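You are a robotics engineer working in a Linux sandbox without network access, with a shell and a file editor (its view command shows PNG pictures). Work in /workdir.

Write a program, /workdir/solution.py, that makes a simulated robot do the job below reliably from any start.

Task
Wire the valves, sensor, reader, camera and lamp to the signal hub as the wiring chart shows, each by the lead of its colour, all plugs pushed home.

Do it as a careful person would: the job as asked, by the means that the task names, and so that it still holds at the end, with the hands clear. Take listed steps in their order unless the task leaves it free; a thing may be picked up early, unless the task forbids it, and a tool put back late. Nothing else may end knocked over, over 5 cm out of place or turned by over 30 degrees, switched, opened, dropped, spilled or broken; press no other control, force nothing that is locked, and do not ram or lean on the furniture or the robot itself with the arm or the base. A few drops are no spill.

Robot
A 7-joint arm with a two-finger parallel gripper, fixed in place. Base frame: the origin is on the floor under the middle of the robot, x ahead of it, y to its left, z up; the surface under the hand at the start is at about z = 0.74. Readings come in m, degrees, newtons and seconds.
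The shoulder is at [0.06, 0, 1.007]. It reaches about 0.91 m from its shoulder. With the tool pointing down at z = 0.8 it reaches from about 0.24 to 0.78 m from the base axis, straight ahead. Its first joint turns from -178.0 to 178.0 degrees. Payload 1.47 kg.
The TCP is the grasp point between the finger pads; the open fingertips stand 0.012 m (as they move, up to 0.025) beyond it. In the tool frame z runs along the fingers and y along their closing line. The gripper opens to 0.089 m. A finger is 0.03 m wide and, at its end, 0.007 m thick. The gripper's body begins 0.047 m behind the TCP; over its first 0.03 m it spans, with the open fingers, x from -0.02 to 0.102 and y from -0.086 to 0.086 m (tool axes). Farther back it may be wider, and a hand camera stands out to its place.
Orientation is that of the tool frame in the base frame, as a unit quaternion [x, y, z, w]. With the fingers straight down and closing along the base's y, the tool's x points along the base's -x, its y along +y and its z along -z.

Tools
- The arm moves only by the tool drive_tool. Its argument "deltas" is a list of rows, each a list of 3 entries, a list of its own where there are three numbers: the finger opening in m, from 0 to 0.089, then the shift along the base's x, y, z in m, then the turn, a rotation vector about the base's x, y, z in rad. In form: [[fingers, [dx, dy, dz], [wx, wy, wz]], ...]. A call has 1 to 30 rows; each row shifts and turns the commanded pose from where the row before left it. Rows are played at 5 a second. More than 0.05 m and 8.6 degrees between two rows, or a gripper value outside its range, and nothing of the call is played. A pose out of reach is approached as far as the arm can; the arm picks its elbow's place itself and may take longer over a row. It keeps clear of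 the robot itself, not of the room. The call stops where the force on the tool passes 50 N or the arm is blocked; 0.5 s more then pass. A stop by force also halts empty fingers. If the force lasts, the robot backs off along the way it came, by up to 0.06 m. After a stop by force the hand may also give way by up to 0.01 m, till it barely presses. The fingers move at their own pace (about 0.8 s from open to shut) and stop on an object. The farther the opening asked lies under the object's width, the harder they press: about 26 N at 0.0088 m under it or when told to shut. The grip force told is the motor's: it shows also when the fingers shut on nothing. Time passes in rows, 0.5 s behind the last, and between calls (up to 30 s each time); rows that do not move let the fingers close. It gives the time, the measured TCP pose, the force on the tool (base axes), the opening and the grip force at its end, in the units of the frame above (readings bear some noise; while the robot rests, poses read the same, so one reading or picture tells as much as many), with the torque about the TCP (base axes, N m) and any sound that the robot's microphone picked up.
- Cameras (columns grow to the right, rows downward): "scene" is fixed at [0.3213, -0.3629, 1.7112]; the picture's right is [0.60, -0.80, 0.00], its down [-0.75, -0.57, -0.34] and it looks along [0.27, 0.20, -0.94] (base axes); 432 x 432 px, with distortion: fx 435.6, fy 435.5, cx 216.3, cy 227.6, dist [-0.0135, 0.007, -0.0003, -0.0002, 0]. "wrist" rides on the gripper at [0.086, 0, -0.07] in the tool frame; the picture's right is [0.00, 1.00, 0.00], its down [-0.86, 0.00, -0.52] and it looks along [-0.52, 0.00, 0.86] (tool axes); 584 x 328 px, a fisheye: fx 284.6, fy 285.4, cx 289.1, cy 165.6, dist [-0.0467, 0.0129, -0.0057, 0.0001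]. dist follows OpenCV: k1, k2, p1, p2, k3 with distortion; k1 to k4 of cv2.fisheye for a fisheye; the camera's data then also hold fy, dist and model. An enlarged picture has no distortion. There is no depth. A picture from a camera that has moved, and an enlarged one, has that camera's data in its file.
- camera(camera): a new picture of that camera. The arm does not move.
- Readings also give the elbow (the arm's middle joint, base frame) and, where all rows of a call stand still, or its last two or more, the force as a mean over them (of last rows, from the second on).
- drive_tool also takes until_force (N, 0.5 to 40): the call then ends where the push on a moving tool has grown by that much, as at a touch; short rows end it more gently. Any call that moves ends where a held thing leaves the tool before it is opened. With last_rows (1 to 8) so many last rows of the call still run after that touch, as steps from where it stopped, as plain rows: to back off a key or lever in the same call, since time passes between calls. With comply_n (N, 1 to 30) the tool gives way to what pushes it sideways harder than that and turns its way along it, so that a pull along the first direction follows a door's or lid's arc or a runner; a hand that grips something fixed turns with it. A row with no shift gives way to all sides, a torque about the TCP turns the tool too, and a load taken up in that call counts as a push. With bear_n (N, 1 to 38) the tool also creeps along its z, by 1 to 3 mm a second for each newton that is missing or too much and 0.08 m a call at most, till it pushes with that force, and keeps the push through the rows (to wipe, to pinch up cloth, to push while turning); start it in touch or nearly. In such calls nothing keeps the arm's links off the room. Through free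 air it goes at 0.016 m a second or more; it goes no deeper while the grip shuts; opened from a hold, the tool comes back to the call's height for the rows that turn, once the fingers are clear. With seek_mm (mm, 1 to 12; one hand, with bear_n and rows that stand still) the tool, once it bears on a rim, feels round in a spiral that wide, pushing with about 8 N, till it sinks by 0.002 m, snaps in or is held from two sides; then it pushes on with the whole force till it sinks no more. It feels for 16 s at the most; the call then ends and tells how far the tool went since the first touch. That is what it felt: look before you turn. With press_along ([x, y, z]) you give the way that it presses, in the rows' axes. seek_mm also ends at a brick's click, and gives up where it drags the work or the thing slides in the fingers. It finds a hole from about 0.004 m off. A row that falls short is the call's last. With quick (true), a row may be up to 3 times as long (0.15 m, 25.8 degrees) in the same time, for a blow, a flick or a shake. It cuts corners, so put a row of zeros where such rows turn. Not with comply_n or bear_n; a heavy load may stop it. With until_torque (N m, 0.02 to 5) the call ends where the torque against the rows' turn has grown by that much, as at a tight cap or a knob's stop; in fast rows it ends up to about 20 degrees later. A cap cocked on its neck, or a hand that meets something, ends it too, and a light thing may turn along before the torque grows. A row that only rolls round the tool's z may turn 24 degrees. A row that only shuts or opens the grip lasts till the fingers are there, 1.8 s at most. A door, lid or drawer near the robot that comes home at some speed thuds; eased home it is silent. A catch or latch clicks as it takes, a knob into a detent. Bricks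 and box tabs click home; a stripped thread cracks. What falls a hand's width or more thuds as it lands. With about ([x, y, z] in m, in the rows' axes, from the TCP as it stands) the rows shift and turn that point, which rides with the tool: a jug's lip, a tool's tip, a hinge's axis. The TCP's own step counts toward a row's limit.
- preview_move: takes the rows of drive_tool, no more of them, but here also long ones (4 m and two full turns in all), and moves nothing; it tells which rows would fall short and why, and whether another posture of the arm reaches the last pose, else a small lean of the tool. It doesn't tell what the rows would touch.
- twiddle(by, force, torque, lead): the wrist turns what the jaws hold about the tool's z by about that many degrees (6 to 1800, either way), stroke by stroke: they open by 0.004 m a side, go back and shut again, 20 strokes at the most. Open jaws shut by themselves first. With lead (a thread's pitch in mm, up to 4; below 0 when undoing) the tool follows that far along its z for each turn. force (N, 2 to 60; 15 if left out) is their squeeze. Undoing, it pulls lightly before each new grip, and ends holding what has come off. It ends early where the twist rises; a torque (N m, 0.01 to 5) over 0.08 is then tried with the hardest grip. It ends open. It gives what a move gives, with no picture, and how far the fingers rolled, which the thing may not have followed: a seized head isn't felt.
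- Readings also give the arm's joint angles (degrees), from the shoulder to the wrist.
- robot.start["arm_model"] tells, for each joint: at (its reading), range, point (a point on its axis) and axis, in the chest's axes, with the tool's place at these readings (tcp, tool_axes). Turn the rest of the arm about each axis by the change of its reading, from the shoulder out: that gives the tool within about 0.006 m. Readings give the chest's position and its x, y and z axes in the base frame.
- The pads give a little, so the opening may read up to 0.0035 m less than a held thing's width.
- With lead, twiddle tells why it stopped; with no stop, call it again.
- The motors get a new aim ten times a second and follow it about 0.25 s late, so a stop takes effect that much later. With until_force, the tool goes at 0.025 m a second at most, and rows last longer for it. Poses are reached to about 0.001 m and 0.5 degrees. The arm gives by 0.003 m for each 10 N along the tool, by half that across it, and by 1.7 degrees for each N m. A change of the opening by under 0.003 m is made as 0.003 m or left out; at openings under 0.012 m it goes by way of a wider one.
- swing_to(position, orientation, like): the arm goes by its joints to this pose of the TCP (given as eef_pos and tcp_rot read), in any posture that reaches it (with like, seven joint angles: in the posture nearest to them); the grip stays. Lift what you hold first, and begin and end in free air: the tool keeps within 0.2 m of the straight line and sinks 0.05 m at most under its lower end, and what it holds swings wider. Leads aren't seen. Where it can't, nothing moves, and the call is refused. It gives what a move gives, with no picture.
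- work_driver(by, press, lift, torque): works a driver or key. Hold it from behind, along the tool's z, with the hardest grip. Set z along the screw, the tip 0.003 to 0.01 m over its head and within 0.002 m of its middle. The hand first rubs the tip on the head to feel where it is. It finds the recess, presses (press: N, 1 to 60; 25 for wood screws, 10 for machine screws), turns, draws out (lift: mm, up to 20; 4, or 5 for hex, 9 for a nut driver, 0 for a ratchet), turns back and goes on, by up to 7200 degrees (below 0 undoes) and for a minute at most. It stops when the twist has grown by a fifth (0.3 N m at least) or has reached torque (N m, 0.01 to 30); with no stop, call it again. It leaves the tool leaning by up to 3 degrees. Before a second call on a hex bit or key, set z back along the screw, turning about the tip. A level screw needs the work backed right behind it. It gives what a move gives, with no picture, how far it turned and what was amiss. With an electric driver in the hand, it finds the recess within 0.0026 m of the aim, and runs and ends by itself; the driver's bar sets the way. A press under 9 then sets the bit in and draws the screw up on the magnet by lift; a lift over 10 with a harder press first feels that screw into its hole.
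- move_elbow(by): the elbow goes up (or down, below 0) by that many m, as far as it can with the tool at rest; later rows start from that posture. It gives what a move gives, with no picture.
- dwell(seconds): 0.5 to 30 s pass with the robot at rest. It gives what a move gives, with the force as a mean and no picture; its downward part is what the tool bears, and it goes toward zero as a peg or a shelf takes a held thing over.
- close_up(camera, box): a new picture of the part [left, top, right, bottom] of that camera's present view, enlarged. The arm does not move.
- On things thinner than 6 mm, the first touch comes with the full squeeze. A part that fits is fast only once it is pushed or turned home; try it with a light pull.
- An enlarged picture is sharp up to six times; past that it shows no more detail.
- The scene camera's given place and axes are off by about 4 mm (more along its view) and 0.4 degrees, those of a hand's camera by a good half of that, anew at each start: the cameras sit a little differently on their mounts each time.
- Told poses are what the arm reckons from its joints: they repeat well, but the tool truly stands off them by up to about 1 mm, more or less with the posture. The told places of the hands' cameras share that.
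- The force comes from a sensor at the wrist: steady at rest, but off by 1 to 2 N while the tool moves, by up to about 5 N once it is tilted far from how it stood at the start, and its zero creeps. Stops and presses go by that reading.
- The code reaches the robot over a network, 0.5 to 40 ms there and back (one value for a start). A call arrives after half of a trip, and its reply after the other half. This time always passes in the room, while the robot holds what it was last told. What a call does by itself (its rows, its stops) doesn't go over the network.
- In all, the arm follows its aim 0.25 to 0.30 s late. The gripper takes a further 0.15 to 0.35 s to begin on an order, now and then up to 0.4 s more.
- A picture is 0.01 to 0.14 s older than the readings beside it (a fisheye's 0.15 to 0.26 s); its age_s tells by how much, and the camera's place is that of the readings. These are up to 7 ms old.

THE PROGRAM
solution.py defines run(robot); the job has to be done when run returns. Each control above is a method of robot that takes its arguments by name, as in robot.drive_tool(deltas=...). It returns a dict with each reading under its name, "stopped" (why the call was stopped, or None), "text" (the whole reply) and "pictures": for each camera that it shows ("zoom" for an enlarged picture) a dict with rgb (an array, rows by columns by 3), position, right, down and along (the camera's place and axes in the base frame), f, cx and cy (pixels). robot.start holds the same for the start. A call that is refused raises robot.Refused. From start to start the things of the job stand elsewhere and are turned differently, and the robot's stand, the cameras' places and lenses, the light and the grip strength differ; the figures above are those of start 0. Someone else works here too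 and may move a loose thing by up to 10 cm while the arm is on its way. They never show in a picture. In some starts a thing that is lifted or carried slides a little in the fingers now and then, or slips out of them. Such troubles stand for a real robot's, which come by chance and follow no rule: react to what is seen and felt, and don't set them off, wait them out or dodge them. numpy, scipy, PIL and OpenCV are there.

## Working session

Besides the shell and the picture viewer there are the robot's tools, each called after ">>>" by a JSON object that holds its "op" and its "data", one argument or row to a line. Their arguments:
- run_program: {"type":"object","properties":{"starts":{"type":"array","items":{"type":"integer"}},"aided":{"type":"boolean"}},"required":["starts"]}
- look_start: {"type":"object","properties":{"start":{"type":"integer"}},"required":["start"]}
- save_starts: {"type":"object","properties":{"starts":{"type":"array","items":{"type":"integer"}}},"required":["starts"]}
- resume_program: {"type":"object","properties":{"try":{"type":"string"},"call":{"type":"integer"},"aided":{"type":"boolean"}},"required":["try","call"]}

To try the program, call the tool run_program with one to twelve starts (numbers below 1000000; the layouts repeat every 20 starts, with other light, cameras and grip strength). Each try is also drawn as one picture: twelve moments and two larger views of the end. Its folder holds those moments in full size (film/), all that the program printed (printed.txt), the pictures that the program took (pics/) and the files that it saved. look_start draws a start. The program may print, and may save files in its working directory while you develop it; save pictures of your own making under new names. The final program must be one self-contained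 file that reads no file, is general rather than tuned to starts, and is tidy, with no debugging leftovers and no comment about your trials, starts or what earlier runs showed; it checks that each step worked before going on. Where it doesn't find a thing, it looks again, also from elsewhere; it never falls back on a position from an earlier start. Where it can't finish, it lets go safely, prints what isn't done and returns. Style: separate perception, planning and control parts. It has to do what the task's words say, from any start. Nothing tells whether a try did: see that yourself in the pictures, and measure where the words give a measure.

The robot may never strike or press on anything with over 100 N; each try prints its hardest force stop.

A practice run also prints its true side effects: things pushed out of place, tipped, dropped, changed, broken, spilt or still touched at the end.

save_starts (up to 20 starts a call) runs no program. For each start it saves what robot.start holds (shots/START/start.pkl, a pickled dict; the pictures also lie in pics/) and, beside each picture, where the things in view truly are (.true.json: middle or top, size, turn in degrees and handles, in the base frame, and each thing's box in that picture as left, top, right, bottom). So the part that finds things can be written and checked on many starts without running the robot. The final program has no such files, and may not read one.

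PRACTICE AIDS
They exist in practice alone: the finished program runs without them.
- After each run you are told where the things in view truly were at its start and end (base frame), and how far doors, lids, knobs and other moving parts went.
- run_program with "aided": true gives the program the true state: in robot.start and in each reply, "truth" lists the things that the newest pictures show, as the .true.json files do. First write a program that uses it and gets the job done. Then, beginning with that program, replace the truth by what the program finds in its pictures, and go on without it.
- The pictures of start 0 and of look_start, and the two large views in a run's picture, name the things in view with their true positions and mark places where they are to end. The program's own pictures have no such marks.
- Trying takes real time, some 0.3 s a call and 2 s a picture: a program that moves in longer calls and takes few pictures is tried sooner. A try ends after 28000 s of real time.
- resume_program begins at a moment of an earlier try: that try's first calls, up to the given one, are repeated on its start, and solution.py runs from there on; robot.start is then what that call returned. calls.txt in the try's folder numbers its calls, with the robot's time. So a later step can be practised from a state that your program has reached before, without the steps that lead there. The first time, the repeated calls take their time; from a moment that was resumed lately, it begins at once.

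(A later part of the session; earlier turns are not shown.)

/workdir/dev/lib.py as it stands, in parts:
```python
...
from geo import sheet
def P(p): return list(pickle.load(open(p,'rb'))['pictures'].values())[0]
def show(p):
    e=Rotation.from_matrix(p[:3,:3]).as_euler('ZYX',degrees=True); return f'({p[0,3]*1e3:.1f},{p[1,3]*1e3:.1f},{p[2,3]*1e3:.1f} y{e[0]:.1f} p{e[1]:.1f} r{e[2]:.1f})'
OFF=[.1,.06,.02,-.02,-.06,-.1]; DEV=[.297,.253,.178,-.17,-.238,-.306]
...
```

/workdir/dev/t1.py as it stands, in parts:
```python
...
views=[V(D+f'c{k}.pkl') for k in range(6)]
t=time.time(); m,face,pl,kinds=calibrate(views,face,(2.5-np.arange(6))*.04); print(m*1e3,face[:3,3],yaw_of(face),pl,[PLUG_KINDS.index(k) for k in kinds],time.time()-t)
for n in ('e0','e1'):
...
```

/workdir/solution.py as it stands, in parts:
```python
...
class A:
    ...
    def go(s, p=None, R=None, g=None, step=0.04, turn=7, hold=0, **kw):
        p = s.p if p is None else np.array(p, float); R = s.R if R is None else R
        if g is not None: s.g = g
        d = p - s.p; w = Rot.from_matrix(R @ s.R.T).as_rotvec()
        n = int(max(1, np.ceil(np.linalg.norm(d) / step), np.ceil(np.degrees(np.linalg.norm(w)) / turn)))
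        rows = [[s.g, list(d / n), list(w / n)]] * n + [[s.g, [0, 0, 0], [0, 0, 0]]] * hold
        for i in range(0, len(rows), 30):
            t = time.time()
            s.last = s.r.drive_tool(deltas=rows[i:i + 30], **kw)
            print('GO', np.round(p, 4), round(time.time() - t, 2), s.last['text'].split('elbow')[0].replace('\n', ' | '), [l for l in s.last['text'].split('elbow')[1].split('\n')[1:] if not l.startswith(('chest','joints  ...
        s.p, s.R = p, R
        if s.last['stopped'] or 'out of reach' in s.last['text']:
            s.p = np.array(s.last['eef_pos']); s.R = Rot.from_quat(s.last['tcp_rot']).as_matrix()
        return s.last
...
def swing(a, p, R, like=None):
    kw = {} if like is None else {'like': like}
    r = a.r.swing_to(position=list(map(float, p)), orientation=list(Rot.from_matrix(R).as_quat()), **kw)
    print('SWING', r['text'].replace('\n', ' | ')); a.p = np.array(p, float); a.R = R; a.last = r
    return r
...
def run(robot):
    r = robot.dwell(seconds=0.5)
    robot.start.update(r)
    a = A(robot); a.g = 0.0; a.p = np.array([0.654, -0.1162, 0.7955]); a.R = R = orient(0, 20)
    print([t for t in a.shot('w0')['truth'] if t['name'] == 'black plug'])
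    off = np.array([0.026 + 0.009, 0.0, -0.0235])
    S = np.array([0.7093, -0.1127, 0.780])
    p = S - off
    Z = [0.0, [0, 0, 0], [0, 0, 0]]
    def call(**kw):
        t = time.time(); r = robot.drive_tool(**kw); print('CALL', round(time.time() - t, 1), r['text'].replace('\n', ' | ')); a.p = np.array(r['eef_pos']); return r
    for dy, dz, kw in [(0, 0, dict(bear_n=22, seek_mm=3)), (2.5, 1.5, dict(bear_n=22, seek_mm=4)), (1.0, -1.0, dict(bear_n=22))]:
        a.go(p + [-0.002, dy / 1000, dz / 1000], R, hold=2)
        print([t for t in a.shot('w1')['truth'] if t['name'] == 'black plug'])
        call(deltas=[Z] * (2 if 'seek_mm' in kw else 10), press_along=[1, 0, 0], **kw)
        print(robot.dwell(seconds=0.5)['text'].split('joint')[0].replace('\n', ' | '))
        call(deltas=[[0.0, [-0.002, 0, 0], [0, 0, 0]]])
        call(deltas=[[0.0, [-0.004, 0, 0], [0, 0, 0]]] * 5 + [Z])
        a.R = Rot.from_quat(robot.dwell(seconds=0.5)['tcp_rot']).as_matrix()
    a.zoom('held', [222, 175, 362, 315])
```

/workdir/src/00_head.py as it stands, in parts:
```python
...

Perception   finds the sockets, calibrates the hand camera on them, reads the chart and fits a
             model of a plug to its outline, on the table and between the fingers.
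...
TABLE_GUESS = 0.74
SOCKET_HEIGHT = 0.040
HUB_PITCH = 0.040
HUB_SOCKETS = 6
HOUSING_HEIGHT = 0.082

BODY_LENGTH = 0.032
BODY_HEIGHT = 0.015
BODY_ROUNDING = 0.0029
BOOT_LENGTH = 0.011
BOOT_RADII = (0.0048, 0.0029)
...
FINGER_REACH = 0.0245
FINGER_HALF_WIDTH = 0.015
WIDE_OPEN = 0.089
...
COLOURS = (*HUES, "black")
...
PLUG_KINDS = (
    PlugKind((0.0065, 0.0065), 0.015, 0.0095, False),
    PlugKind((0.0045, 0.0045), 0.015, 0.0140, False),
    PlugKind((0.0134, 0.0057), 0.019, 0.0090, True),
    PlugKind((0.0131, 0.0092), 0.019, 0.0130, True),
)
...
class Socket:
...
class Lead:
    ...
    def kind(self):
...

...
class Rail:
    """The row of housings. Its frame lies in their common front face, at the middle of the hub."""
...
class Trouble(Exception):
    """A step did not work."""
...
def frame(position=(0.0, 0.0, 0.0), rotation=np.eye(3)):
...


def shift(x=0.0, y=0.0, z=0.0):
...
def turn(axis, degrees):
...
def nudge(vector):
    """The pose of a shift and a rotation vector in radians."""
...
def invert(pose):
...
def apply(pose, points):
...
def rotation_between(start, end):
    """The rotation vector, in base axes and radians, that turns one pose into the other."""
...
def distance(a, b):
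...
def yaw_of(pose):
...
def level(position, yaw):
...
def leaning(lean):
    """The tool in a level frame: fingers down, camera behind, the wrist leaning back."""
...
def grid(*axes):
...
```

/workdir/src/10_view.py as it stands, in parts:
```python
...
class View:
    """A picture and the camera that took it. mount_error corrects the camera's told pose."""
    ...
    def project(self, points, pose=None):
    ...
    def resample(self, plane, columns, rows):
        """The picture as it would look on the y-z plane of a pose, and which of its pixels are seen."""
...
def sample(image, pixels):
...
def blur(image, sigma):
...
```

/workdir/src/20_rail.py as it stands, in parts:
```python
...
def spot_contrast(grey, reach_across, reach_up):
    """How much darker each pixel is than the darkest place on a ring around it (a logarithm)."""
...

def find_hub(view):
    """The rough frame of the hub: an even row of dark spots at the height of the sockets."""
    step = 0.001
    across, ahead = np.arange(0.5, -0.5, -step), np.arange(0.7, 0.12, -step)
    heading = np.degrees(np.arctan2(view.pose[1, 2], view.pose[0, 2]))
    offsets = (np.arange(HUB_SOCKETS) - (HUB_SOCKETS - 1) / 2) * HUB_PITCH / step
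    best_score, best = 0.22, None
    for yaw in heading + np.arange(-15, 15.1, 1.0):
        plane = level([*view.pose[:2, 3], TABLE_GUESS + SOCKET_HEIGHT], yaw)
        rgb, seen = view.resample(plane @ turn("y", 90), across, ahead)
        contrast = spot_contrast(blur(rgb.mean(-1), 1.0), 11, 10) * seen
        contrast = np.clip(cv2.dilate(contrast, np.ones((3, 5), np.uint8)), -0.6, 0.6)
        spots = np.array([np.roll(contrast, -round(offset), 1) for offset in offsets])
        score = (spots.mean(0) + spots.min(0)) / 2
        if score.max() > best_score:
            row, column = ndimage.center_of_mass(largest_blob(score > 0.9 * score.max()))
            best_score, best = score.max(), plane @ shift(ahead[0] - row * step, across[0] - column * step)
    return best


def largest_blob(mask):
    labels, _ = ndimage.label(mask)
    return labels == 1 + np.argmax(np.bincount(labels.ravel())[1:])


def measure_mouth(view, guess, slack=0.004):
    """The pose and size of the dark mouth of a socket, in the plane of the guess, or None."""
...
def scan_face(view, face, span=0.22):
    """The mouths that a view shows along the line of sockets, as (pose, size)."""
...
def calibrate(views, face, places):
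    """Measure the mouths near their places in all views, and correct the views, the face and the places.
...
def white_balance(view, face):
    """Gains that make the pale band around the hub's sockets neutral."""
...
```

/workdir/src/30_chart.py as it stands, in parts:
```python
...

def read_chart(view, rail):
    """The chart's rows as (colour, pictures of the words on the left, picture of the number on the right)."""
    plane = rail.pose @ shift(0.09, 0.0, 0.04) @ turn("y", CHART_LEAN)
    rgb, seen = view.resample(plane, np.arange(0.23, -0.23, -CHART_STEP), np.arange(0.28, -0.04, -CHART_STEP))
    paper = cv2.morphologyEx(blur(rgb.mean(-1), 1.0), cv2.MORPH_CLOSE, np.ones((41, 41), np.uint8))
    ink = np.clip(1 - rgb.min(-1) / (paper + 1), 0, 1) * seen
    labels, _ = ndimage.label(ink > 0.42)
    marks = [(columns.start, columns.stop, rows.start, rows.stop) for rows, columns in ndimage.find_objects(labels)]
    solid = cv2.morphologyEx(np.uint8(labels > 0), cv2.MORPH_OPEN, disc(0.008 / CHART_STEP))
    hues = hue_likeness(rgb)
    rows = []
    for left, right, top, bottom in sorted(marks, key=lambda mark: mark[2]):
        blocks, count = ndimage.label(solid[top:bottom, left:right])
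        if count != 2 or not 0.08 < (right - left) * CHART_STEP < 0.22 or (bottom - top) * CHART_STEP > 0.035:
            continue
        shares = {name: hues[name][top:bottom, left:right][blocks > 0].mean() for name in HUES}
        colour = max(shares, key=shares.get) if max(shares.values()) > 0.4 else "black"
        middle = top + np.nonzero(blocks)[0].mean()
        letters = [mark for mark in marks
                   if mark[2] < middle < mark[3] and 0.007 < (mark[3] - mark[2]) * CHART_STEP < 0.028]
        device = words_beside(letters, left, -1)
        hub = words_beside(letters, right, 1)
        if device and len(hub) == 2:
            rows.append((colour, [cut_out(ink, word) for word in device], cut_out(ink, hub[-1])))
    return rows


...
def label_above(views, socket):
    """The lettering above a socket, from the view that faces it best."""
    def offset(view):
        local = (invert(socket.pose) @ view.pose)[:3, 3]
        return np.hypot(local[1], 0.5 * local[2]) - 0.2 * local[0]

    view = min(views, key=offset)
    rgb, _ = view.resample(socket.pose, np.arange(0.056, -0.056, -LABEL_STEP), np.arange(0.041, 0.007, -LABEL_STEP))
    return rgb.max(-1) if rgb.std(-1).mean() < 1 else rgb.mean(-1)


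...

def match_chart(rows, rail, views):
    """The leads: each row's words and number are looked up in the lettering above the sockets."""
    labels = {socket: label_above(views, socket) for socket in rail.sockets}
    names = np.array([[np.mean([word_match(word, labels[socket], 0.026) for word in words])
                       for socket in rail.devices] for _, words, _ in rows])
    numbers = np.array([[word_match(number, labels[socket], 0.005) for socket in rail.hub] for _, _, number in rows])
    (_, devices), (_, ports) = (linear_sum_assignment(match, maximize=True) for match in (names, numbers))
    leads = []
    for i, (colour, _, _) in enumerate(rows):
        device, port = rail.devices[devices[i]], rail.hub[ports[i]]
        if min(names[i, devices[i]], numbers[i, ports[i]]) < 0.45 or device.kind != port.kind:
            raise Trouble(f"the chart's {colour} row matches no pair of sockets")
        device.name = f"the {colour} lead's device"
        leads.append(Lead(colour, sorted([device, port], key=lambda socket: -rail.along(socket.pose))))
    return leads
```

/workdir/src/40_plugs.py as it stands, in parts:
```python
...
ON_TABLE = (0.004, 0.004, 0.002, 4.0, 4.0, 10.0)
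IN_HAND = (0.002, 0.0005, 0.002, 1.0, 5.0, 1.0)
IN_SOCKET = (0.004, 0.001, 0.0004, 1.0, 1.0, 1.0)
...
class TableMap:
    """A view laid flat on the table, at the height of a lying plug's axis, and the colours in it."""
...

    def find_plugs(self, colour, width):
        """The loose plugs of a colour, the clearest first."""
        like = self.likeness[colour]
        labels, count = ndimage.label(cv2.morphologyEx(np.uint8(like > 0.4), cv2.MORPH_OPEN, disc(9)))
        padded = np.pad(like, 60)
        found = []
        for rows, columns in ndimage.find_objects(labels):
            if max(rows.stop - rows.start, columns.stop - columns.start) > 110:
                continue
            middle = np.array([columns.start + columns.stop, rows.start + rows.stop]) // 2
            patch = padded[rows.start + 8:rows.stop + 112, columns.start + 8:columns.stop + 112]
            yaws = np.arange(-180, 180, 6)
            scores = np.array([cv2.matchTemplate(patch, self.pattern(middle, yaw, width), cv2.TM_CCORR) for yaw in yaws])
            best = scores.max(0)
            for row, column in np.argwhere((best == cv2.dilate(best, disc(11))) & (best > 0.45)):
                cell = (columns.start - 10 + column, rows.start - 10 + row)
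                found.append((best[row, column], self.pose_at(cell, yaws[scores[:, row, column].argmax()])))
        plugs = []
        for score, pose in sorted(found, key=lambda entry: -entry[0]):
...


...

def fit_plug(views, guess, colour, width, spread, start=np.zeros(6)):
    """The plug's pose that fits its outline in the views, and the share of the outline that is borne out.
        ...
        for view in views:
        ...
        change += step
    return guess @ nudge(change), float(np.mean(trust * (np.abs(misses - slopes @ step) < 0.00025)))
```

View /workdir/dev/a.png

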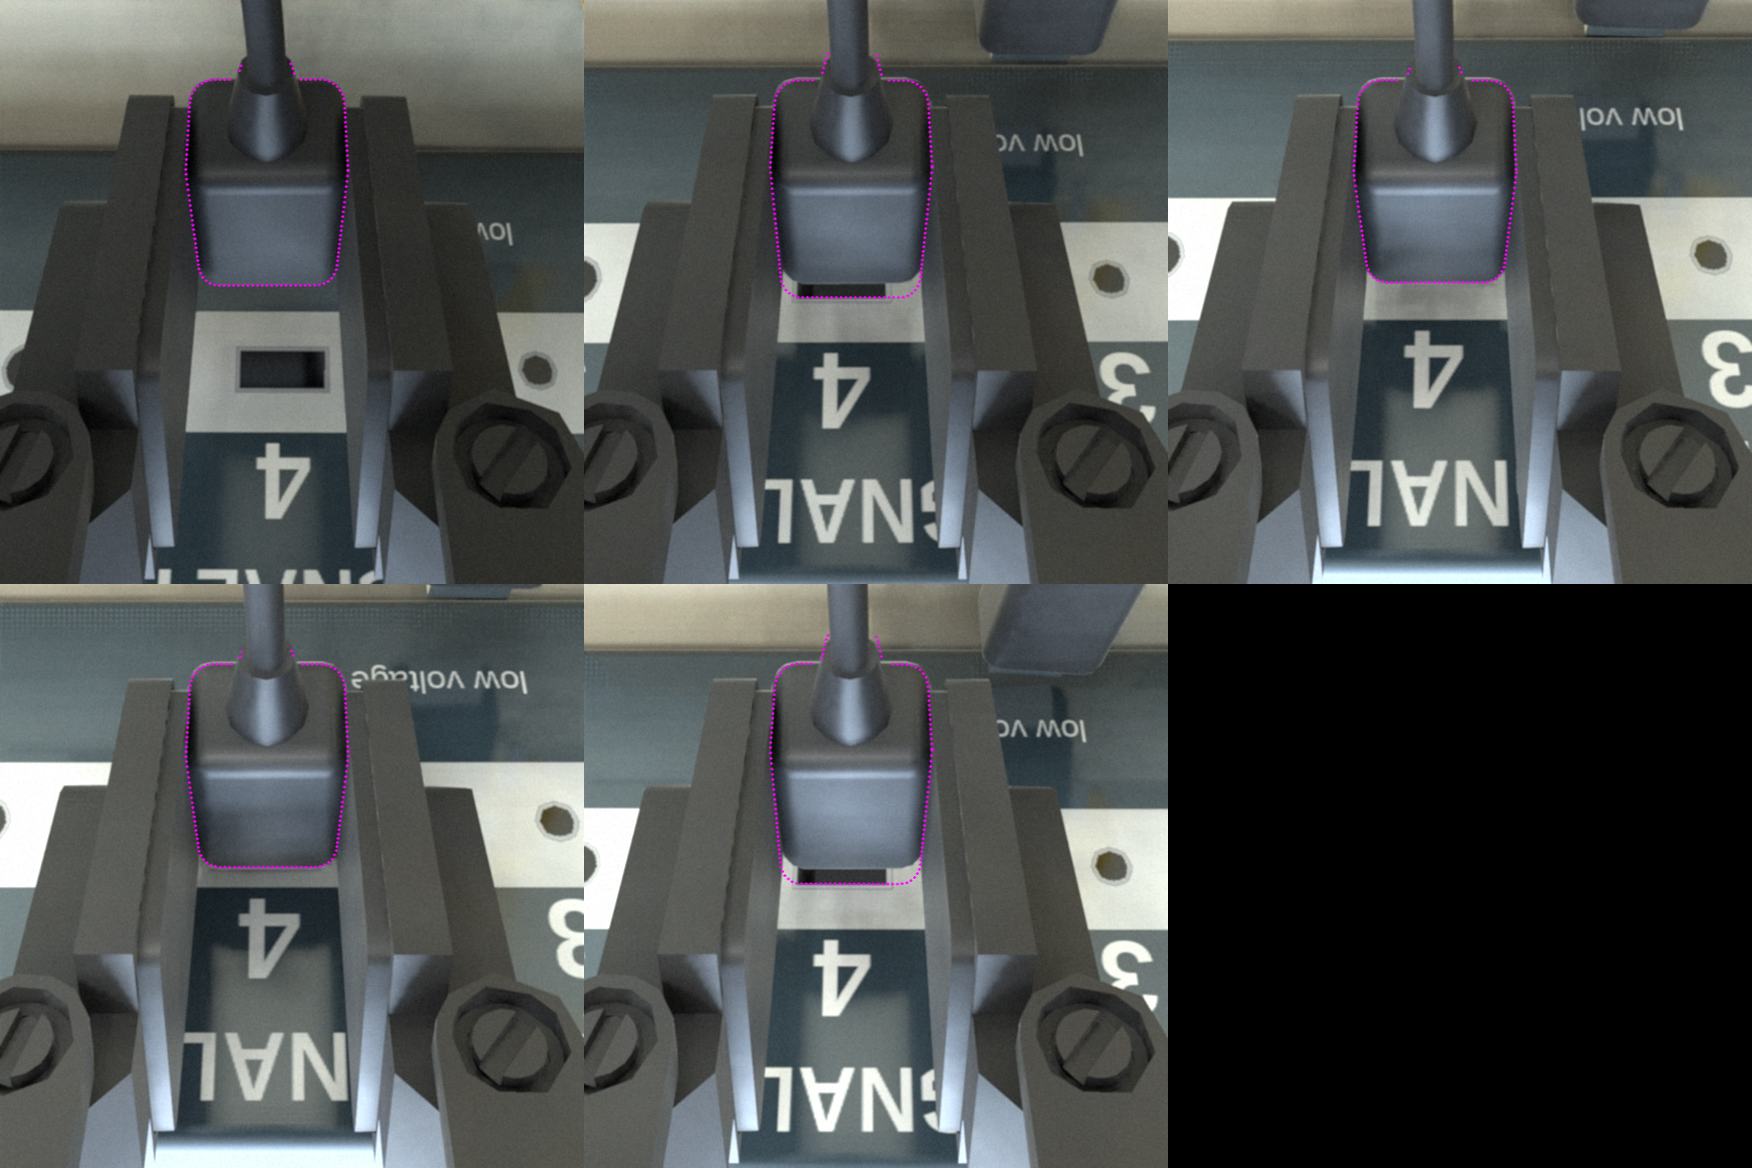

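```bash
cd /workdir; python - <<'EOF'
p='/workdir/src/20_rail.py'; s=open(p).read()
a=s.index("def find_hub"); b=s.index("def largest_blob")
s=s[:a]+'''def find_hub(view):
    """The rough frame of the hub: an even row of dark spots at the height of the sockets."""
    step = 0.001
    across, ahead = np.arange(0.45, -0.45, -step), np.arange(0.6, 0.12, -step)
    heading = np.degrees(np.arctan2(view.pose[1, 2], view.pose[0, 2]))
    plane = level([*view.pose[:2, 3], TABLE_GUESS + SOCKET_HEIGHT], heading)
    rgb, seen = view.resample(plane @ turn("y", 90), across, ahead)
    contrast = spot_contrast(blur(rgb.mean(-1), 1.0), 11, 10) * seen
    contrast = np.clip(cv2.dilate(contrast, np.ones((3, 5), np.uint8)), -0.6, 0.6)
    best_score, best = 0.22, None
    for yaw in np.arange(-15, 15.1, 1.0):
        offsets = apply(turn("z", yaw), np.outer(HUB_PLACES / step, [0, 1, 0]))
        spots = np.array([np.roll(contrast, (round(x), round(y)), (0, 1)) for x, y, _ in offsets])
        score = (spots.mean(0) + spots.min(0)) / 2
        if score.max() > best_score:
            row, column = ndimage.center_of_mass(largest_blob(score > 0.9 * score.max()))
            best_score, best = score.max(), plane @ level((ahead[0] - row * step, across[0] - column * step, 0), yaw)
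    return best


'''+s[b:]
open(p,'w').write(s)
p='/workdir/src/00_head.py'; s=open(p).read()
s=s.replace("HUB_SOCKETS = 6\n","HUB_PLACES = (2.5 - np.arange(6)) * HUB_PITCH\n")
open(p,'w').write(s)
p='/workdir/src/30_chart.py'; s=open(p).read()
s=s.replace("    return rgb.max(-1) if rgb.std(-1).mean() < 1 else rgb.mean(-1)\n","    return rgb.mean(-1)\n")
open(p,'w').write(s)
p='/workdir/src/40_plugs.py'; s=open(p).read()
s=s.replace("np.abs(misses - slopes @ step) < 0.00025)))","np.abs(misses - slopes @ step) < 0.0003)))")
s=s.rstrip('\n')+'''


def fit_held_plug(view, guess, colour, width):
    """fit_plug for a plug between the fingers, which may have slid or tipped in them."""
    starts = [(0, 0, up, 0, np.radians(pitch), 0)
              for up, pitch in itertools.product((0, -0.003, 0.003, -0.007, -0.011), (0, -12, 12))]
    fits = [fit_plug([view], guess, colour, width, IN_HAND, start) for start in starts]
    return max(fits, key=lambda fit: fit[1])


class Clutter:
    """Where something lies on or hangs over the table: at the places that no view shows as bare."""

    def __init__(self, maps):
        self.maps = maps

    def at(self, points, colours=COLOURS):
        readings = []
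        for table_map in self.maps:
            cells = table_map.cells(points)[None]
            like = np.max([sample(table_map.likeness[colour], cells)[0] for colour in colours], axis=0)
            readings.append(np.where(sample(np.float32(table_map.seen), cells)[0] > 0.99, like, np.nan))
        return np.nan_to_num(np.fmin.reduce(readings))


'''
open(p,'w').write(s)
EOF
cat > src/50_plan.py <<'EOF'
# ======================================================================================
# Planning
# ======================================================================================

ELBOW_RIGHT = (95, -65, -95, 120, -80, 55, -130)
ELBOW_LEFT = (-95, -65, 95, 120, 80, 55, 130)
TIP_CLEARANCE = 0.0018
LEANS = (0, 5, 10, 15, 20, 25, 30)
BODY_GRIPS = (0.0195, 0.025, 0.030, 0.035)
TOW_GRIPS = (0.047, 0.055, 0.065)
GAPS = (0.006, 0.0035, 0.0018)


@dataclass
class Grip:
    """The tool's pose around a plug, the opening to come down with, and how bad the choice is."""
    tool: np.ndarray
    opening: float
    cost: float


def block(low, high, step):
    return grid(*[np.linspace(a, b, int(np.ceil((b - a) / step)) + 1) for a, b in zip(low, high)])


@functools.cache
def gripper_points(opening):
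    """Points that fill the gripper, in the tool's frame."""
    inner = opening / 2
    half = np.vstack([
        block((-FINGER_HALF_WIDTH, inner, 0.016), (FINGER_HALF_WIDTH, inner + 0.007, FINGER_REACH), 0.005),
        block((-FINGER_HALF_WIDTH, inner, -0.015), (FINGER_HALF_WIDTH, inner + 0.012, 0.016), 0.007),
        block((-0.012, inner, -0.030), (0.012, inner + 0.026, -0.015), 0.013),
        block((-0.020, 0.0, -0.047), (0.020, 0.065, -0.030), 0.02),
        block((-0.028, 0.0, -0.120), (0.028, 0.050, -0.047), 0.028),
        block((-0.058, 0.0, -0.120), (-0.030, 0.018, -0.080), 0.02),
        block((0.070, 0.0, -0.100), (0.107, 0.045, -0.067), 0.04)])
    return np.vstack([half, half * [1, -1, 1]])


def plug_boxes(pose, width):
    """A plug as obstacles, each a frame with a low and a high corner."""
    half, boot = BODY_HEIGHT / 2, BOOT_RADII[0] - 0.001
    return [(pose, (-BODY_LENGTH, -width / 2, -half), (0.0, width / 2, half)),
            (pose, (-BODY_LENGTH - BOOT_LENGTH, -boot, -boot), (-BODY_LENGTH, boot, boot))]


def rail_boxes(rail, but=None):
    """The housings, what may stand on the devices, the chart behind them and the plugs that are in."""
    floor = rail.pose @ shift(z=-SOCKET_HEIGHT)
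    low, high = rail.ends
    boxes = [(floor, (0.0, low - 0.02, 0.0), (0.2, high + 0.02, HOUSING_HEIGHT)),
             (floor, (0.065, low, 0.0), (0.3, high, 0.2))]
    boxes += [(socket.pose, (0.008, -0.035, 0.0), (0.1, 0.035, 0.125)) for socket in rail.devices]
    for socket in rail.sockets:
        if socket.filled and socket is not but:
            boxes += plug_boxes(socket.pose, socket.kind.width)
    return boxes


def clearance(tool, opening, boxes):
    """The least distance between the gripper and the obstacles, below zero where they overlap."""
    points = gripper_points(round(opening, 4))
    least = np.inf
    for pose, low, high in boxes:
        if distance(pose, tool) < 0.15 + np.linalg.norm(np.subtract(high, low)):
            local = apply(invert(pose) @ tool, points)
            least = min(least, np.maximum(low - local, local - high).max(1).min())
    return least


def least_lean(point):
    """The lean that the arm needs to get the tool out to a place."""
    return float(np.interp(np.hypot(point[0], point[1]), (0.74, 0.83), (0.0, 22.0)))


def bearing(point):
    return float(np.degrees(np.arctan2(point[1], point[0])))


def twist_of(tool):
    """How far the hand is turned to the right of the line from the base, which the last joint has to bear."""
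    return (bearing(tool[:3, 3]) - yaw_of(tool @ turn("z", 90)) + 270) % 360 - 180


def choose_posture(tools, present):
    """The side for the elbow that leaves the last joint room for all these poses."""
    twists = [twist_of(tool) for tool in tools]
    room = {ELBOW_RIGHT: min(twists) + 28, ELBOW_LEFT: 28 - max(twists)}
    return present if room.get(present, 0) > 12 else max(room, key=room.get)


def tool_around(plug, table, back, lean, side=0.0):
    """The tool with its fingertips on both sides of a plug, their middle this far back from its front."""
    flat = level(plug[:3, 3], yaw_of(plug))
    underside = apply(plug, [-min(back, BODY_LENGTH), 0, 0])[2] - BODY_HEIGHT / 2
    lowest = max(table + TIP_CLEARANCE, underside + 0.0005)
    height = lowest + FINGER_HALF_WIDTH * np.sin(np.radians(lean)) - flat[2, 3]
    return flat @ shift(-back, side, height) @ leaning(lean) @ shift(z=-FINGER_REACH)


def contact_share(tool, plug):
    """How much of the flat of the plug's side the pads cover."""
    flat = BODY_HEIGHT / 2 - BODY_ROUNDING
    side = block((BODY_ROUNDING - BODY_LENGTH, 0, -flat), (-BODY_ROUNDING, 0, flat), 0.001)
    local = apply(invert(tool) @ plug, side)
    return float(np.mean((np.abs(local[:, 0]) < FINGER_HALF_WIDTH) & (local[:, 2] < FINGER_REACH - 0.001)))


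def in_the_way(tool, plug, width, opening, clutter):
    """How much clutter the fingers would meet on their way down and together, from 0 to about 1."""
    middle = (invert(tool) @ plug)[1, 3]
    outer = opening / 2 + 0.008
    worst = 0.0
    for sign in (-1, 1):
        across = sign * np.linspace(sign * middle + width / 2 + 0.0025, outer, 7)
        along, up = np.linspace(-1, 1, 17) * (FINGER_HALF_WIDTH + 0.001), np.arange(0.002, -0.03, -0.003)
        points = apply(tool, grid(along, across, FINGER_REACH + up))
        worst += np.sort(clutter.at(points))[-30:].mean()
    return worst


def plan_grips(plug, lead, socket, rail, boxes, clutter):
    """The grips by which a lying plug can be taken and pushed into a socket, the best first."""
    width, grips = lead.kind.width, []
    fixed = rail_boxes(rail, but=socket)
    for back, lean in itertools.product(BODY_GRIPS, LEANS):
        tool = tool_around(plug, rail.table, back, lean)
        seated = socket.pose @ invert(plug) @ tool
        share = contact_share(tool, plug)
        if share < 0.25 or lean < max(least_lean(tool[:3, 3]), least_lean(seated[:3, 3])):
            continue
        if clearance(seated, width + RELEASE_GAP, fixed) < 0.002:
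            continue
        for left, right in itertools.product(GAPS, repeat=2):
            tool, opening = tool_around(plug, rail.table, back, lean, (left - right) / 2), width + left + right
            room = clearance(tool, opening, boxes)
            if room > 0.0:
                cost = (0.5 * (1 - share) + 0.01 * abs(lean - 17) + 0.0005 / min(left, right, room + 0.0005)
                        + 0.0001 / max(left, right) + 2.0 * in_the_way(tool, plug, width, opening, clutter))
                grips.append(Grip(tool, opening, cost))
    return sorted(grips, key=lambda grip: grip.cost)


def choose_lead(leads, rail):
    """The lead whose cord will come to lie over the fewest plugs that are still to be taken."""
    def covered(lead):
        left, right = (rail.along(socket.pose) for socket in lead.sockets)
        return sum(right - 0.015 < rail.along(plug) < left + 0.015
                   for other in leads if other is not lead for plug in other.last_seen)

    def trouble(order):
        return sum(covered_by[a][b] for a, b in itertools.combinations(order, 2))

    covered_by = {lead: {other: sum(rail.along(lead.sockets[1].pose) - 0.015 < rail.along(plug)
                                    < rail.along(lead.sockets[0].pose) + 0.015 for plug in other.last_seen)
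                         for other in leads} for lead in leads}
    return min(itertools.permutations(leads), key=trouble)


def pairings(lead, plugs, rail):
    """Which plug may go to which socket, the longest way first: the cord then opens out, and the
    other plug stays where it lies. The left plug belongs to the left socket."""
    plugs = sorted(plugs, key=lambda plug: -rail.along(plug))
    pairs = zip(plugs, lead.open_sockets)
    return sorted(pairs, key=lambda pair: -abs(rail.along(pair[0]) - rail.along(pair[1].pose)))


EOF
cat > src/60_hand.py <<'EOF'
# ======================================================================================
# Control: the hand
# ======================================================================================

SHUT = 0.0
RELEASE_GAP = 0.008
STILL = ([0.0] * 3, [0.0] * 3)
SWING_PLACE = (0.44, 0.0, 1.03)


class Hand:
    """The arm, the gripper and the camera on it."""

    def __init__(self, robot):
        self.robot = robot
        self.reading = robot.start
        self.opening = WIDE_OPEN
        self.posture = None
        self.wide = View(robot.start["pictures"]["wrist"])
        self.mount = invert(self.pose) @ self.wide.told
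        self.mount_error = np.zeros(6)
        self.balance = np.ones(3)

    @property
    def pose(self):
        return frame(self.reading["eef_pos"], Rotation.from_quat(self.reading["tcp_rot"]).as_matrix())

    @property
    def force(self):
        return np.array(self.reading.get("mean force", self.reading["force"]), float)

    @property
    def width(self):
        return self.reading["opening"]

    def drive(self, steps, **options):
        """Play rows of a shift and a turn. False where the robot stopped them early."""
        rows = [[float(self.opening), list(map(float, move)), list(map(float, spin))] for move, spin in steps]
        for first in range(0, len(rows), 30):
            self.reading = self.robot.drive_tool(deltas=rows[first:first + 30], **options)
            if "out of reach" in self.reading["text"]:
                raise Trouble("a pose is out of reach")
            if self.reading["stopped"]:
                return False
        return True

    def steps(self, waypoints, stride, swivel):
        steps = []
        for start, end in zip((self.pose, *waypoints), waypoints):
            move, spin = end[:3, 3] - start[:3, 3], rotation_between(start, end)
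            count = int(max(np.linalg.norm(move) / stride, np.degrees(np.linalg.norm(spin)) / swivel)) + 1
            steps += [(move / count, spin / count)] * count
        return steps

    def move(self, *waypoints, stride=0.04, rest=1):
        """Go through free air."""
        if not self.drive(self.steps(waypoints, stride, 7.0) + [STILL] * rest):
            raise Trouble(f"the arm was stopped: {self.reading['stopped']}")

    def feel(self, *waypoints, force, stride=0.005):
        """Go slowly until the way ends or something resists. True where the way was free."""
        return self.drive(self.steps(waypoints, stride, 3.0), until_force=force)

    def settle(self, target, within=0.0003):
        """Work off what the joints' friction has left of the way to a pose."""
        for _ in range(4):
            if distance(self.pose, target) < within and np.linalg.norm(rotation_between(self.pose, target)) < 0.007:
                return
            self.move(target, stride=0.01)

    def reaches(self, *waypoints):
        steps = self.steps(waypoints, 1.0, 90.0)
        rows = [[float(self.opening), list(map(float, move)), list(map(float, spin))] for move, spin in steps]
        return self.robot.preview_move(deltas=rows)["text"]

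    def set_fingers(self, opening):
        self.opening = opening
        self.drive([STILL] * 3)

    def take_posture(self, posture):
        """Bring the elbow to one side, high over the table and well back from the rail."""
        if posture is self.posture:
            return
        target = frame(SWING_PLACE) @ leaning(20)
        if self.posture is not None:
            self.move(frame((0.0, 0.0, max(0.95 - self.pose[2, 3], 0.0))) @ self.pose, target, rest=0)
        self.reading = self.robot.swing_to(position=list(SWING_PLACE), like=list(posture),
                                           orientation=list(Rotation.from_matrix(target[:3, :3]).as_quat()))
        self.posture = posture

    def viewpoint(self, point, span, lean, yaw, rise=0.0):
        """The tool's pose from which a point shows span away, rise degrees above the picture's middle."""
        tool = turn("z", yaw) @ leaning(lean)
        seen = apply(tool @ self.mount @ turn("x", rise), [0.0, 0.0, span])
        return frame(np.asarray(point) - seen) @ tool

    def view_of(self, reply):
        return View(next(iter(reply["pictures"].values())), self.mount_error, self.balance)

    def look(self):
        return self.view_of(self.robot.camera(camera="wrist"))

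    def look_closely(self, point, radius):
        """An enlarged picture of what lies within a radius of a point."""
        camera = self.pose @ self.mount @ nudge(self.mount_error)
        half = int(np.clip(radius * self.wide.focal[0] / distance(camera, frame(point)), 50, 160))
        column, row = np.clip(self.wide.project(point, camera), half, self.wide.size - half).astype(int).tolist()
        box = [column - half, row - half, column + half, row + half]
        return self.view_of(self.robot.close_up(camera="wrist", box=box))


EOF
cat > src/70_job.py <<'EOF'
# ======================================================================================
# The job
# ======================================================================================

PUSH_FORCE = 22.0
CARRY_HEIGHT = 0.068
TRAVEL_HEIGHT = 0.13


def survey(hand):
    """Find the sockets, calibrate the camera on them and read the chart. Gives the rail and the leads."""
    hand.opening = WIDE_OPEN
    hand.take_posture(ELBOW_RIGHT)
    for across in (-0.04, 0.12, -0.16):
        hand.move(hand.viewpoint((0.70, across, TABLE_GUESS + SOCKET_HEIGHT), 0.34, 25, 0))
        face = find_hub(hand.look())
        if face is not None:
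            break
    else:
        raise Trouble("the hub was not found")

    def look_at(offset, span, lean, yaw, radius):
        point = apply(face, offset)
        tool = hand.viewpoint(point, span, lean, yaw_of(face) + yaw, rise=6.0)
        hand.take_posture(choose_posture([tool], hand.posture))
        hand.move(tool, rest=2)
        return hand.look_closely(point, radius)

    chart = look_at((0.14, 0.0, 0.15), 0.46, 45, 0, 0.19)
    views = [look_at((0.0, across, 0.0), span, lean, yaw, 0.15) for across, span, lean, yaw in (
        (0.0, 0.32, 44, 0), (0.0, 0.22, 28, 0), (0.0, 0.30, 3, 0), (0.0, 0.27, 28, -32), (0.23, 0.25, 33, 0),
        (-0.23, 0.25, 33, 0), (0.0, 0.27, 28, 35))]
    _, face, places, _ = calibrate(views, face, HUB_PLACES)
    face = face @ shift(y=places.mean())
    places = list(places - places.mean())
    for pose, _ in itertools.chain(*(scan_face(view, face) for view in views)):
        place = (invert(face) @ pose)[1, 3]
        if np.abs(np.subtract(places, place)).min() > 0.02:
            places.append(place)
    hand.mount_error, face, places, kinds = calibrate(views, face, places)
    hand.balance = white_balance(views[1], face)
    sockets = [Socket(face @ shift(y=place), kind) for place, kind in zip(places, kinds)]
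    rail = Rail(face, sockets[:len(HUB_PLACES)], [socket for socket in sockets[len(HUB_PLACES):] if socket.kind])
    for number, socket in enumerate(rail.hub, 1):
        socket.name = f"hub {number}"
    chart.pose = chart.told @ nudge(hand.mount_error)
    chart.rgb *= hand.balance
    rows = read_chart(chart, rail)
    if len(rows) != len(rail.devices):
        raise Trouble("the chart's rows and the devices' sockets do not tally")
    return rail, match_chart(rows, rail, views)


class Wiring:
    """Plugs the leads in, one end after the other."""

    def __init__(self, hand, rail, leads):
        self.hand, self.rail, self.leads = hand, rail, leads

    def travel(self, tool, rest=1):
        """Go to a pose with empty fingers, over the top of the plugs and cords."""
        self.hand.take_posture(choose_posture([tool], self.hand.posture))
        self.hand.move(tool, rest=rest)

    def look_down(self, point):
        """The wide picture of the table around a point, from as steeply above as the arm can."""
        point = (*point[:2], self.rail.table)
        self.hand.opening = 0.03
        self.travel(self.hand.viewpoint(point, 0.27, least_lean(point), bearing(point), rise=12.0), rest=2)
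        table_map = TableMap(self.hand.look(), self.rail)
        return table_map

    def scan_table(self):
        for across in (-0.24, 0.0, 0.22):
            table_map = self.look_down(apply(self.rail.pose, (-0.11, across, 0.0)))
            for lead in self.leads:
                found = [pose for score, pose in table_map.find_plugs(lead.colour, lead.kind.width) if score > 0.72]
                if len(found) > len(lead.last_seen):
                    lead.last_seen = found[:2]

    def find(self, lead):
        """The lead's loose plugs and the map that shows them."""
        count = len(lead.open_sockets)
        middle = np.mean([pose[:3, 3] for pose in lead.last_seen or [s.pose @ shift(-0.1) for s in lead.sockets]], axis=0)
        for offset in ((-0.02, 0), (0.03, 0.05), (-0.12, -0.05), (-0.05, 0.15), (-0.05, -0.15)):
            point = middle + [*offset, 0]
            point[0] = min(point[0], self.rail.pose[0, 3] - 0.05)
            table_map = self.look_down(point)
            found = [pose for score, pose in table_map.find_plugs(lead.colour, lead.kind.width) if score > 0.6]
            if len(found) >= count:
                lead.last_seen = found[:count]
                return table_map
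        raise Trouble(f"the {lead.colour} lead's plugs were not found")

    def inspect(self, lead, plug, socket):
        """Look at a lying plug from above and from behind. Gives its pose, the obstacles and the clutter."""
        hand, width = self.hand, lead.kind.width
        middle = apply(plug, (-0.03, 0.0, 0.0))
        above = hand.look_closely(middle, 0.07)
        plug, _ = fit_plug([above], plug, lead.colour, width, ON_TABLE)
        lean = max(least_lean(plug[:3, 3]), 8.0)
        hover = frame((0, 0, 0.07)) @ tool_around(plug, self.rail.table, 0.02, lean)
        hand.take_posture(choose_posture([hover, socket.pose @ leaning(lean)], hand.posture))
        hand.move(hover, rest=2)
        behind = hand.look_closely(middle, 0.06)
        plug, share = fit_plug([behind], plug, lead.colour, width, ON_TABLE)
        if share < 0.5:
            raise Trouble(f"the {lead.colour} plug is not where it was")
        maps = [TableMap(view, self.rail) for view in (above, behind)]
        boxes = rail_boxes(self.rail)
        for other in self.leads:
            for score, pose in maps[0].find_plugs(other.colour, other.kind.width):
                if score > 0.7 and distance(pose, plug) > 0.01:
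                    pose, _ = fit_plug([above], pose, other.colour, other.kind.width, ON_TABLE)
                    boxes += plug_boxes(pose, other.kind.width)
        return plug, boxes, Clutter(maps)

    def take(self, lead, plug, grip):
        """Shut the fingers on a lying plug. Gives its pose in the tool's frame."""
        hand = self.hand
        hand.opening = grip.opening
        hand.move(grip.tool @ shift(z=-0.06), grip.tool @ shift(z=-0.045), rest=0)
        hand.feel(grip.tool @ shift(z=-0.021), force=4.0)
        hand.settle(grip.tool @ shift(z=-0.020), 0.0005)
        if not hand.feel(grip.tool, force=3.0, stride=0.003):
            short = -(invert(grip.tool) @ hand.pose)[2, 3]
            hand.move(hand.pose @ shift(z=-0.0012))
            if short > 0.005:
                raise Trouble("a finger came down on something")
        hand.set_fingers(SHUT)
        if abs(hand.width - lead.kind.width) > 0.0015:
            raise Trouble(f"the fingers did not shut on the {lead.colour} plug alone")
        held = invert(hand.pose) @ plug
        pitch = np.degrees(np.arctan2(-held[2, 0], held[0, 0]))
        return shift(held[0, 3], 0.0, held[2, 3]) @ turn("y", pitch)

    def carry(self, lead, held, socket):
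        """Bring the held plug to just before and below its socket, where the camera sees both."""
        hand, rail = self.hand, self.rail
        start = invert(rail.pose) @ hand.pose @ held
        before = -lead.kind.tip - 0.021
        up = CARRY_HEIGHT - SOCKET_HEIGHT
        back = min(start[0, 3], before - 0.01)
        along = rail.along(socket.pose)
        path = [level((back, start[1, 3], up), yaw_of(start)), shift(back, along, up),
                shift(before, along, up), shift(before, along, -0.009)]
        if not hand.feel(*[rail.pose @ pose @ invert(held) for pose in path], force=6.0, stride=0.02):
            raise Trouble(f"the {lead.colour} plug was lost or held back on its way")
        hand.drive([STILL])

    def aim(self, lead, held, socket):
        """Measure the plug in the fingers and the socket's mouth in one picture."""
        hand = self.hand
        view = hand.look_closely(apply(hand.pose @ held, (-0.008, 0.0, 0.004)), 0.03)
        plug, share = fit_held_plug(view, hand.pose @ held, lead.colour, lead.kind.width)
        if share < 0.55:
            raise Trouble(f"the {lead.colour} plug does not sit well in the fingers")
        mouth = measure_mouth(view, socket.pose, 0.003)
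        return invert(hand.pose) @ plug, socket.pose if mouth is None else mouth[0]

    def push_home(self, lead, held, mouth):
        """Push the held plug into a socket. True where it went all the way."""
        hand, tip = self.hand, lead.kind.tip

        def tool_at(gap):
            return mouth @ shift(-gap) @ invert(held)

        hand.move(tool_at(tip + 0.012), stride=0.01)
        for search in ({}, {"seek_mm": 4}):
            hand.move(tool_at(tip + 0.007), stride=0.005)
            hand.settle(tool_at(tip + 0.004))
            hand.drive([STILL] * 2)
            free = hand.force
            hand.drive([STILL] * (2 if search else 12), bear_n=PUSH_FORCE, press_along=list(mouth[:3, 0]), **search)
            gap = -(invert(mouth) @ hand.pose @ held)[0, 3]
            self.ease_off(free, mouth[:3, 0])
            if gap < 0.003:
                return True
        return False

    def ease_off(self, free, inward):
        """Give way until the arm presses only lightly, so that it does not spring when it lets go."""
        for _ in range(5):
            load = self.hand.force - free + 1.5 * inward
            if np.linalg.norm(load) < 2.5:
                return
            self.hand.drive([(0.00028 * load, np.zeros(3)), STILL, STILL])

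    def let_go(self):
        hand = self.hand
        if hand.opening == SHUT:
            hand.set_fingers(max(hand.width, 0.015) + RELEASE_GAP)
        hand.move(hand.pose @ shift(z=-0.06), stride=0.02)

    def put_down(self, held):
        """Lay the held plug on the table, a little back from the rail."""
        hand, rail = self.hand, self.rail
        plug = invert(rail.pose) @ hand.pose @ held
        back = min(plug[0, 3], -0.09)
        hand.feel(rail.pose @ shift(back, plug[1, 3], plug[2, 3]) @ invert(held), force=8.0)
        hand.feel(rail.pose @ shift(back, plug[1, 3], BODY_HEIGHT / 2 - SOCKET_HEIGHT) @ invert(held), force=3.0)

    def gap_at(self, lead, mouth):
        """How far the plug stands out of a socket, or None where none is seen there."""
        view = self.hand.look_closely(apply(mouth, (-0.016, 0.0, 0.0)), 0.04)
        plug, share = fit_plug([view], mouth, lead.colour, lead.kind.width, IN_SOCKET)
        return -(invert(mouth) @ plug)[0, 3] if share > 0.5 else None

    def plug_in(self, lead):
        """Plug in one more end of a lead."""
        self.find(lead)
        plug, socket = pairings(lead, lead.last_seen, self.rail)[0]
        plug, boxes, clutter = self.inspect(lead, plug, socket)
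        grips = plan_grips(plug, lead, socket, self.rail, boxes, clutter)
        if not grips:
            raise Trouble(f"there is no room to take the {lead.colour} plug")
        held = None
        try:
            held = self.take(lead, plug, grips[0])
            self.carry(lead, held, socket)
            held, mouth = self.aim(lead, held, socket)
            if not self.push_home(lead, held, mouth):
                raise Trouble(f"the {lead.colour} plug did not go into {socket.name}")
        except Trouble:
            if held is not None and self.hand.width > 0.005:
                self.put_down(held)
            raise
        finally:
            self.let_go()
        self.gap_at(lead, mouth)
        socket.filled = True
        lead.last_seen = [pose for pose in lead.last_seen if distance(pose, plug) > 0.012]

    def run(self):
        self.scan_table()
        for lead in choose_lead(self.leads, self.rail):
            for _ in range(4):
                if lead.open_sockets:
                    try:
                        self.plug_in(lead)
                    except Trouble as trouble:
                        print(trouble)


def run(robot):
    hand = Hand(robot)
    rail, leads = survey(hand)
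    Wiring(hand, rail, leads).run()
    hand.move(frame(SWING_PLACE) @ leaning(20))
EOF
cat > dev/tail.py <<'EOF'


# ---- development logging ----
import pickle as _pickle, time as _time, traceback as _tb
np.set_printoptions(precision=3, suppress=True, linewidth=200)
_T0 = _time.time(); _N = [0]; _PIC = [0]
def _show(p):
    e = Rotation.from_matrix(p[:3, :3]).as_euler('ZYX', degrees=True)
    return f'({p[0,3]*1e3:.1f},{p[1,3]*1e3:.1f},{p[2,3]*1e3:.1f} y{e[0]:.1f} p{e[1]:.1f} r{e[2]:.1f})'
def _fmt(x):
    if isinstance(x, np.ndarray) and x.shape == (4, 4): return _show(x)
    if isinstance(x, Grip): return f'Grip({_show(x.tool @ invert(leaning(0)))} o{x.opening*1e3:.1f} c{x.cost:.2f})'
    if isinstance(x, Lead): return x.colour
    if isinstance(x, Socket): return x.name
    if isinstance(x, (list, tuple)): return '[' + ', '.join(_fmt(y) for y in x[:6]) + (f' ..{len(x)}' if len(x) > 6 else '') + ']'
    if isinstance(x, (float, np.floating)): return f'{x:.4f}'
    if isinstance(x, np.ndarray) and x.size > 20: return f'<{x.shape}>'
    if isinstance(x, (str, int, bool, np.bool_, np.ndarray, type(None))): return str(x)
    if isinstance(x, View): return f'pic{getattr(x, "n", "?")}'
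    return type(x).__name__
class _Robot:
    def __init__(s, r): s.r = r; s.start = r.start; s.Refused = r.Refused
    def __getattr__(s, name):
        def call(**kw):
            t = _time.time(); rep = getattr(s.r, name)(**kw); _N[0] += 1
            opts = {k: v for k, v in kw.items() if k not in ('deltas', 'press_along', 'orientation', 'camera')}
            line = f'    #{_N[0]} {name} {len(kw.get("deltas", ""))} {opts} {_time.time() - t:.1f}s'
            if 'eef_pos' in rep:
                T = frame(rep['eef_pos'], Rotation.from_quat(rep['tcp_rot']).as_matrix())
                line += f' t={rep.get("time_s")} {_show(T @ invert(leaning(0)))} F{np.array(rep.get("mean force", rep["force"]))} o{rep["opening"]*1e3:.1f} j{np.round(rep["joint angles"]).astype(int)}'
            known = ('time_s', 'eef_pos', 'tcp_rot', 'force', 'mean force', 'moment', 'opening', 'grip_force', 'joint angles', 'elbow', 'chest', 'joints allow')
            if not rep.get('pictures'): line += ' ' + ' | '.join(l for l in rep['text'].split('\n') if not l.startswith(known))
            if rep.get('stopped'): line += ' STOPPED ' + str(rep['stopped'])
            for c, p in (rep.get('pictures') or {}).items():
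                p = dict(p); _PIC[0] = _N[0]; cv2.imwrite(f'p{_N[0]:04d}.png', p.pop('rgb')[..., ::-1]); _pickle.dump(p, open(f'p{_N[0]:04d}.pkl', 'wb'))
            print(line, flush=True)
            return rep
        return call
_view_of = Hand.view_of
def _vo(self, reply):
    v = _view_of(self, reply); v.n = _PIC[0]; return v
Hand.view_of = _vo
_DEPTH = [0]
def _trace(owner, name, enter=False, quiet=False):
    f = owner.get(name) if isinstance(owner, dict) else getattr(owner, name, None)
    if f is None: return
    def g(*a, **k):
        if enter: print(f'> {name} {_fmt(a[1:])} [{_time.time() - _T0:.0f}s]', flush=True)
        t = _time.process_time(); _DEPTH[0] += quiet
        try: r = f(*a, **k)
        finally: _DEPTH[0] -= quiet
        if not _DEPTH[0] and (r is not None or not enter): print(f'  {name}{"" if enter else _fmt(a)[:170]} = {_fmt(r)} cpu{_time.process_time() - t:.1f}', flush=True)
        return r
    if isinstance(owner, dict): owner[name] = g
    else: setattr(owner, name, g)
for _n in ('find_hub', 'calibrate', 'read_chart', 'fit_plug', 'plan_grips', 'plan_tows', 'plan_spot', 'choose_lead', 'plan_order', 'match_chart', 'pairings'): _trace(globals(), _n)
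for _n in ('fit_held_plug', 'fit_seated_plug'): _trace(globals(), _n, quiet=True)
_trace(TableMap, 'find_plugs')
for _n, _f in list(vars(Wiring).items()):
    if callable(_f) and not _n.startswith('_') and _n not in ('travel',): _trace(Wiring, _n, enter=True)
_survey = survey
def survey(hand):
    r = _survey(hand); rail, leads = r
    print('SURVEY', _show(rail.pose), hand.mount_error * 1e3, hand.balance, [(l.colour, [(s.name, round(rail.along(s.pose), 4)) for s in l.sockets], PLUG_KINDS.index(l.kind)) for l in leads])
    _pickle.dump(dict(face=rail.pose, mount=hand.mount_error, balance=hand.balance, hand_mount=hand.mount, hub=[(s.pose, PLUG_KINDS.index(s.kind)) for s in rail.hub], dev=[(s.pose, PLUG_KINDS.index(s.kind)) for s in rail.devices],
                      leads=[(l.colour, [rail.sockets.index(s) for s in l.sockets]) for l in leads]), open('survey.pkl', 'wb'))
    return r
_run = run
def run(robot):
    try: _run(_Robot(robot))
    except Exception: _tb.print_exc(file=__import__('sys').stdout)
    print('END', round(_time.time() - _T0), 's real')
EOF
cat > build.sh <<'EOF'
#!/bin/bash
cd /workdir; cat src/*.py > solution.py
if [ "$1" != final ]; then cat dev/tail.py >> solution.py; fi
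if [ -n "$2" ]; then cat "$2" >> solution.py; fi
python -c "import ast;ast.parse(open('solution.py').read())" && wc -l solution.py
EOF
chmod +x build.sh
cat > dev/only_survey.py <<'EOF'
def _run(robot):
    hand = Hand(robot)
    rail, leads = survey(hand)
    print(hand.reaches(hand.pose @ shift(0.01)))
    print(hand.reaches(frame((0.7, -0.5, 0.8)) @ leaning(0)))
    print(hand.reaches(frame((0.6, 0.3, 0.8)) @ turn('z', -30) @ leaning(0)))
    w = Wiring(hand, rail, leads); w.scan_table(); choose_lead(leads, rail)
EOF
./build.sh dev dev/only_survey.py; cd dev; sed -i 's/(2.5-np.arange(6))\*.04/HUB_PLACES/' t1.py; python t1.py; python -c "
from lib import *
print(twist_of(frame((.6,.3,.8))@leaning(20)), twist_of(frame((.6,0,.8))@turn('z',30)@leaning(20)))"
```

```text
1292 solution.py
/workdir/runs/005_start0/c1w.pkl (array([ 0.714, -0.096,  0.78 ]), 0.2544181148885167) 0.6508307456970215
/workdir/runs/005_start0/c1.pkl (array([ 0.714, -0.095,  0.78 ]), -1.7478567869055188) 0.42204856872558594
/workdir/runs/005_start0/c2w.pkl (array([ 0.72 , -0.094,  0.78 ]), -0.9162140391663962) 0.5390064716339111
/workdir/runs/002_start0/mid.pkl (array([ 0.72 , -0.094,  0.78 ]), -1.2763204057307815) 0.5140354633331299
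/workdir/runs/002_start0/top.pkl None 0.4304778575897217
[ 1.407 -2.292 -3.076  3.903  2.677 -2.193] [ 0.709 -0.095  0.78 ] 0.11785329121152208 [ 0.102  0.062  0.022 -0.018 -0.058 -0.098] [0, 0, 1, 2, 0, 3] 1.8600146770477295
[(array([  0.   , 299.114,  -0.017]), array([6.6 , 6.45])), (array([  0.   , 255.126,  -0.067]), array([6.75, 6.6 ])), (array([ -0.   , 180.114,  -0.083]), array([4.5 , 4.35])), (array([  0.   , 102.11 ,  -0.112]), array([6.6 , 6.45]))]
[(array([  0.   , -98.171,   0.069]), array([13.05,  9.15])), (array([   0.   , -168.101,   -0.082]), array([13.5,  5.7])), (array([   0.   , -236.047,   -0.093]), array([13.2 ,  9.15])), (array([  -0.   , -304.018,   -0.134]), array([6.75, 6.6 ]))]
[0.992 0.977 1.033]
26.565051177077976 -30.0
```

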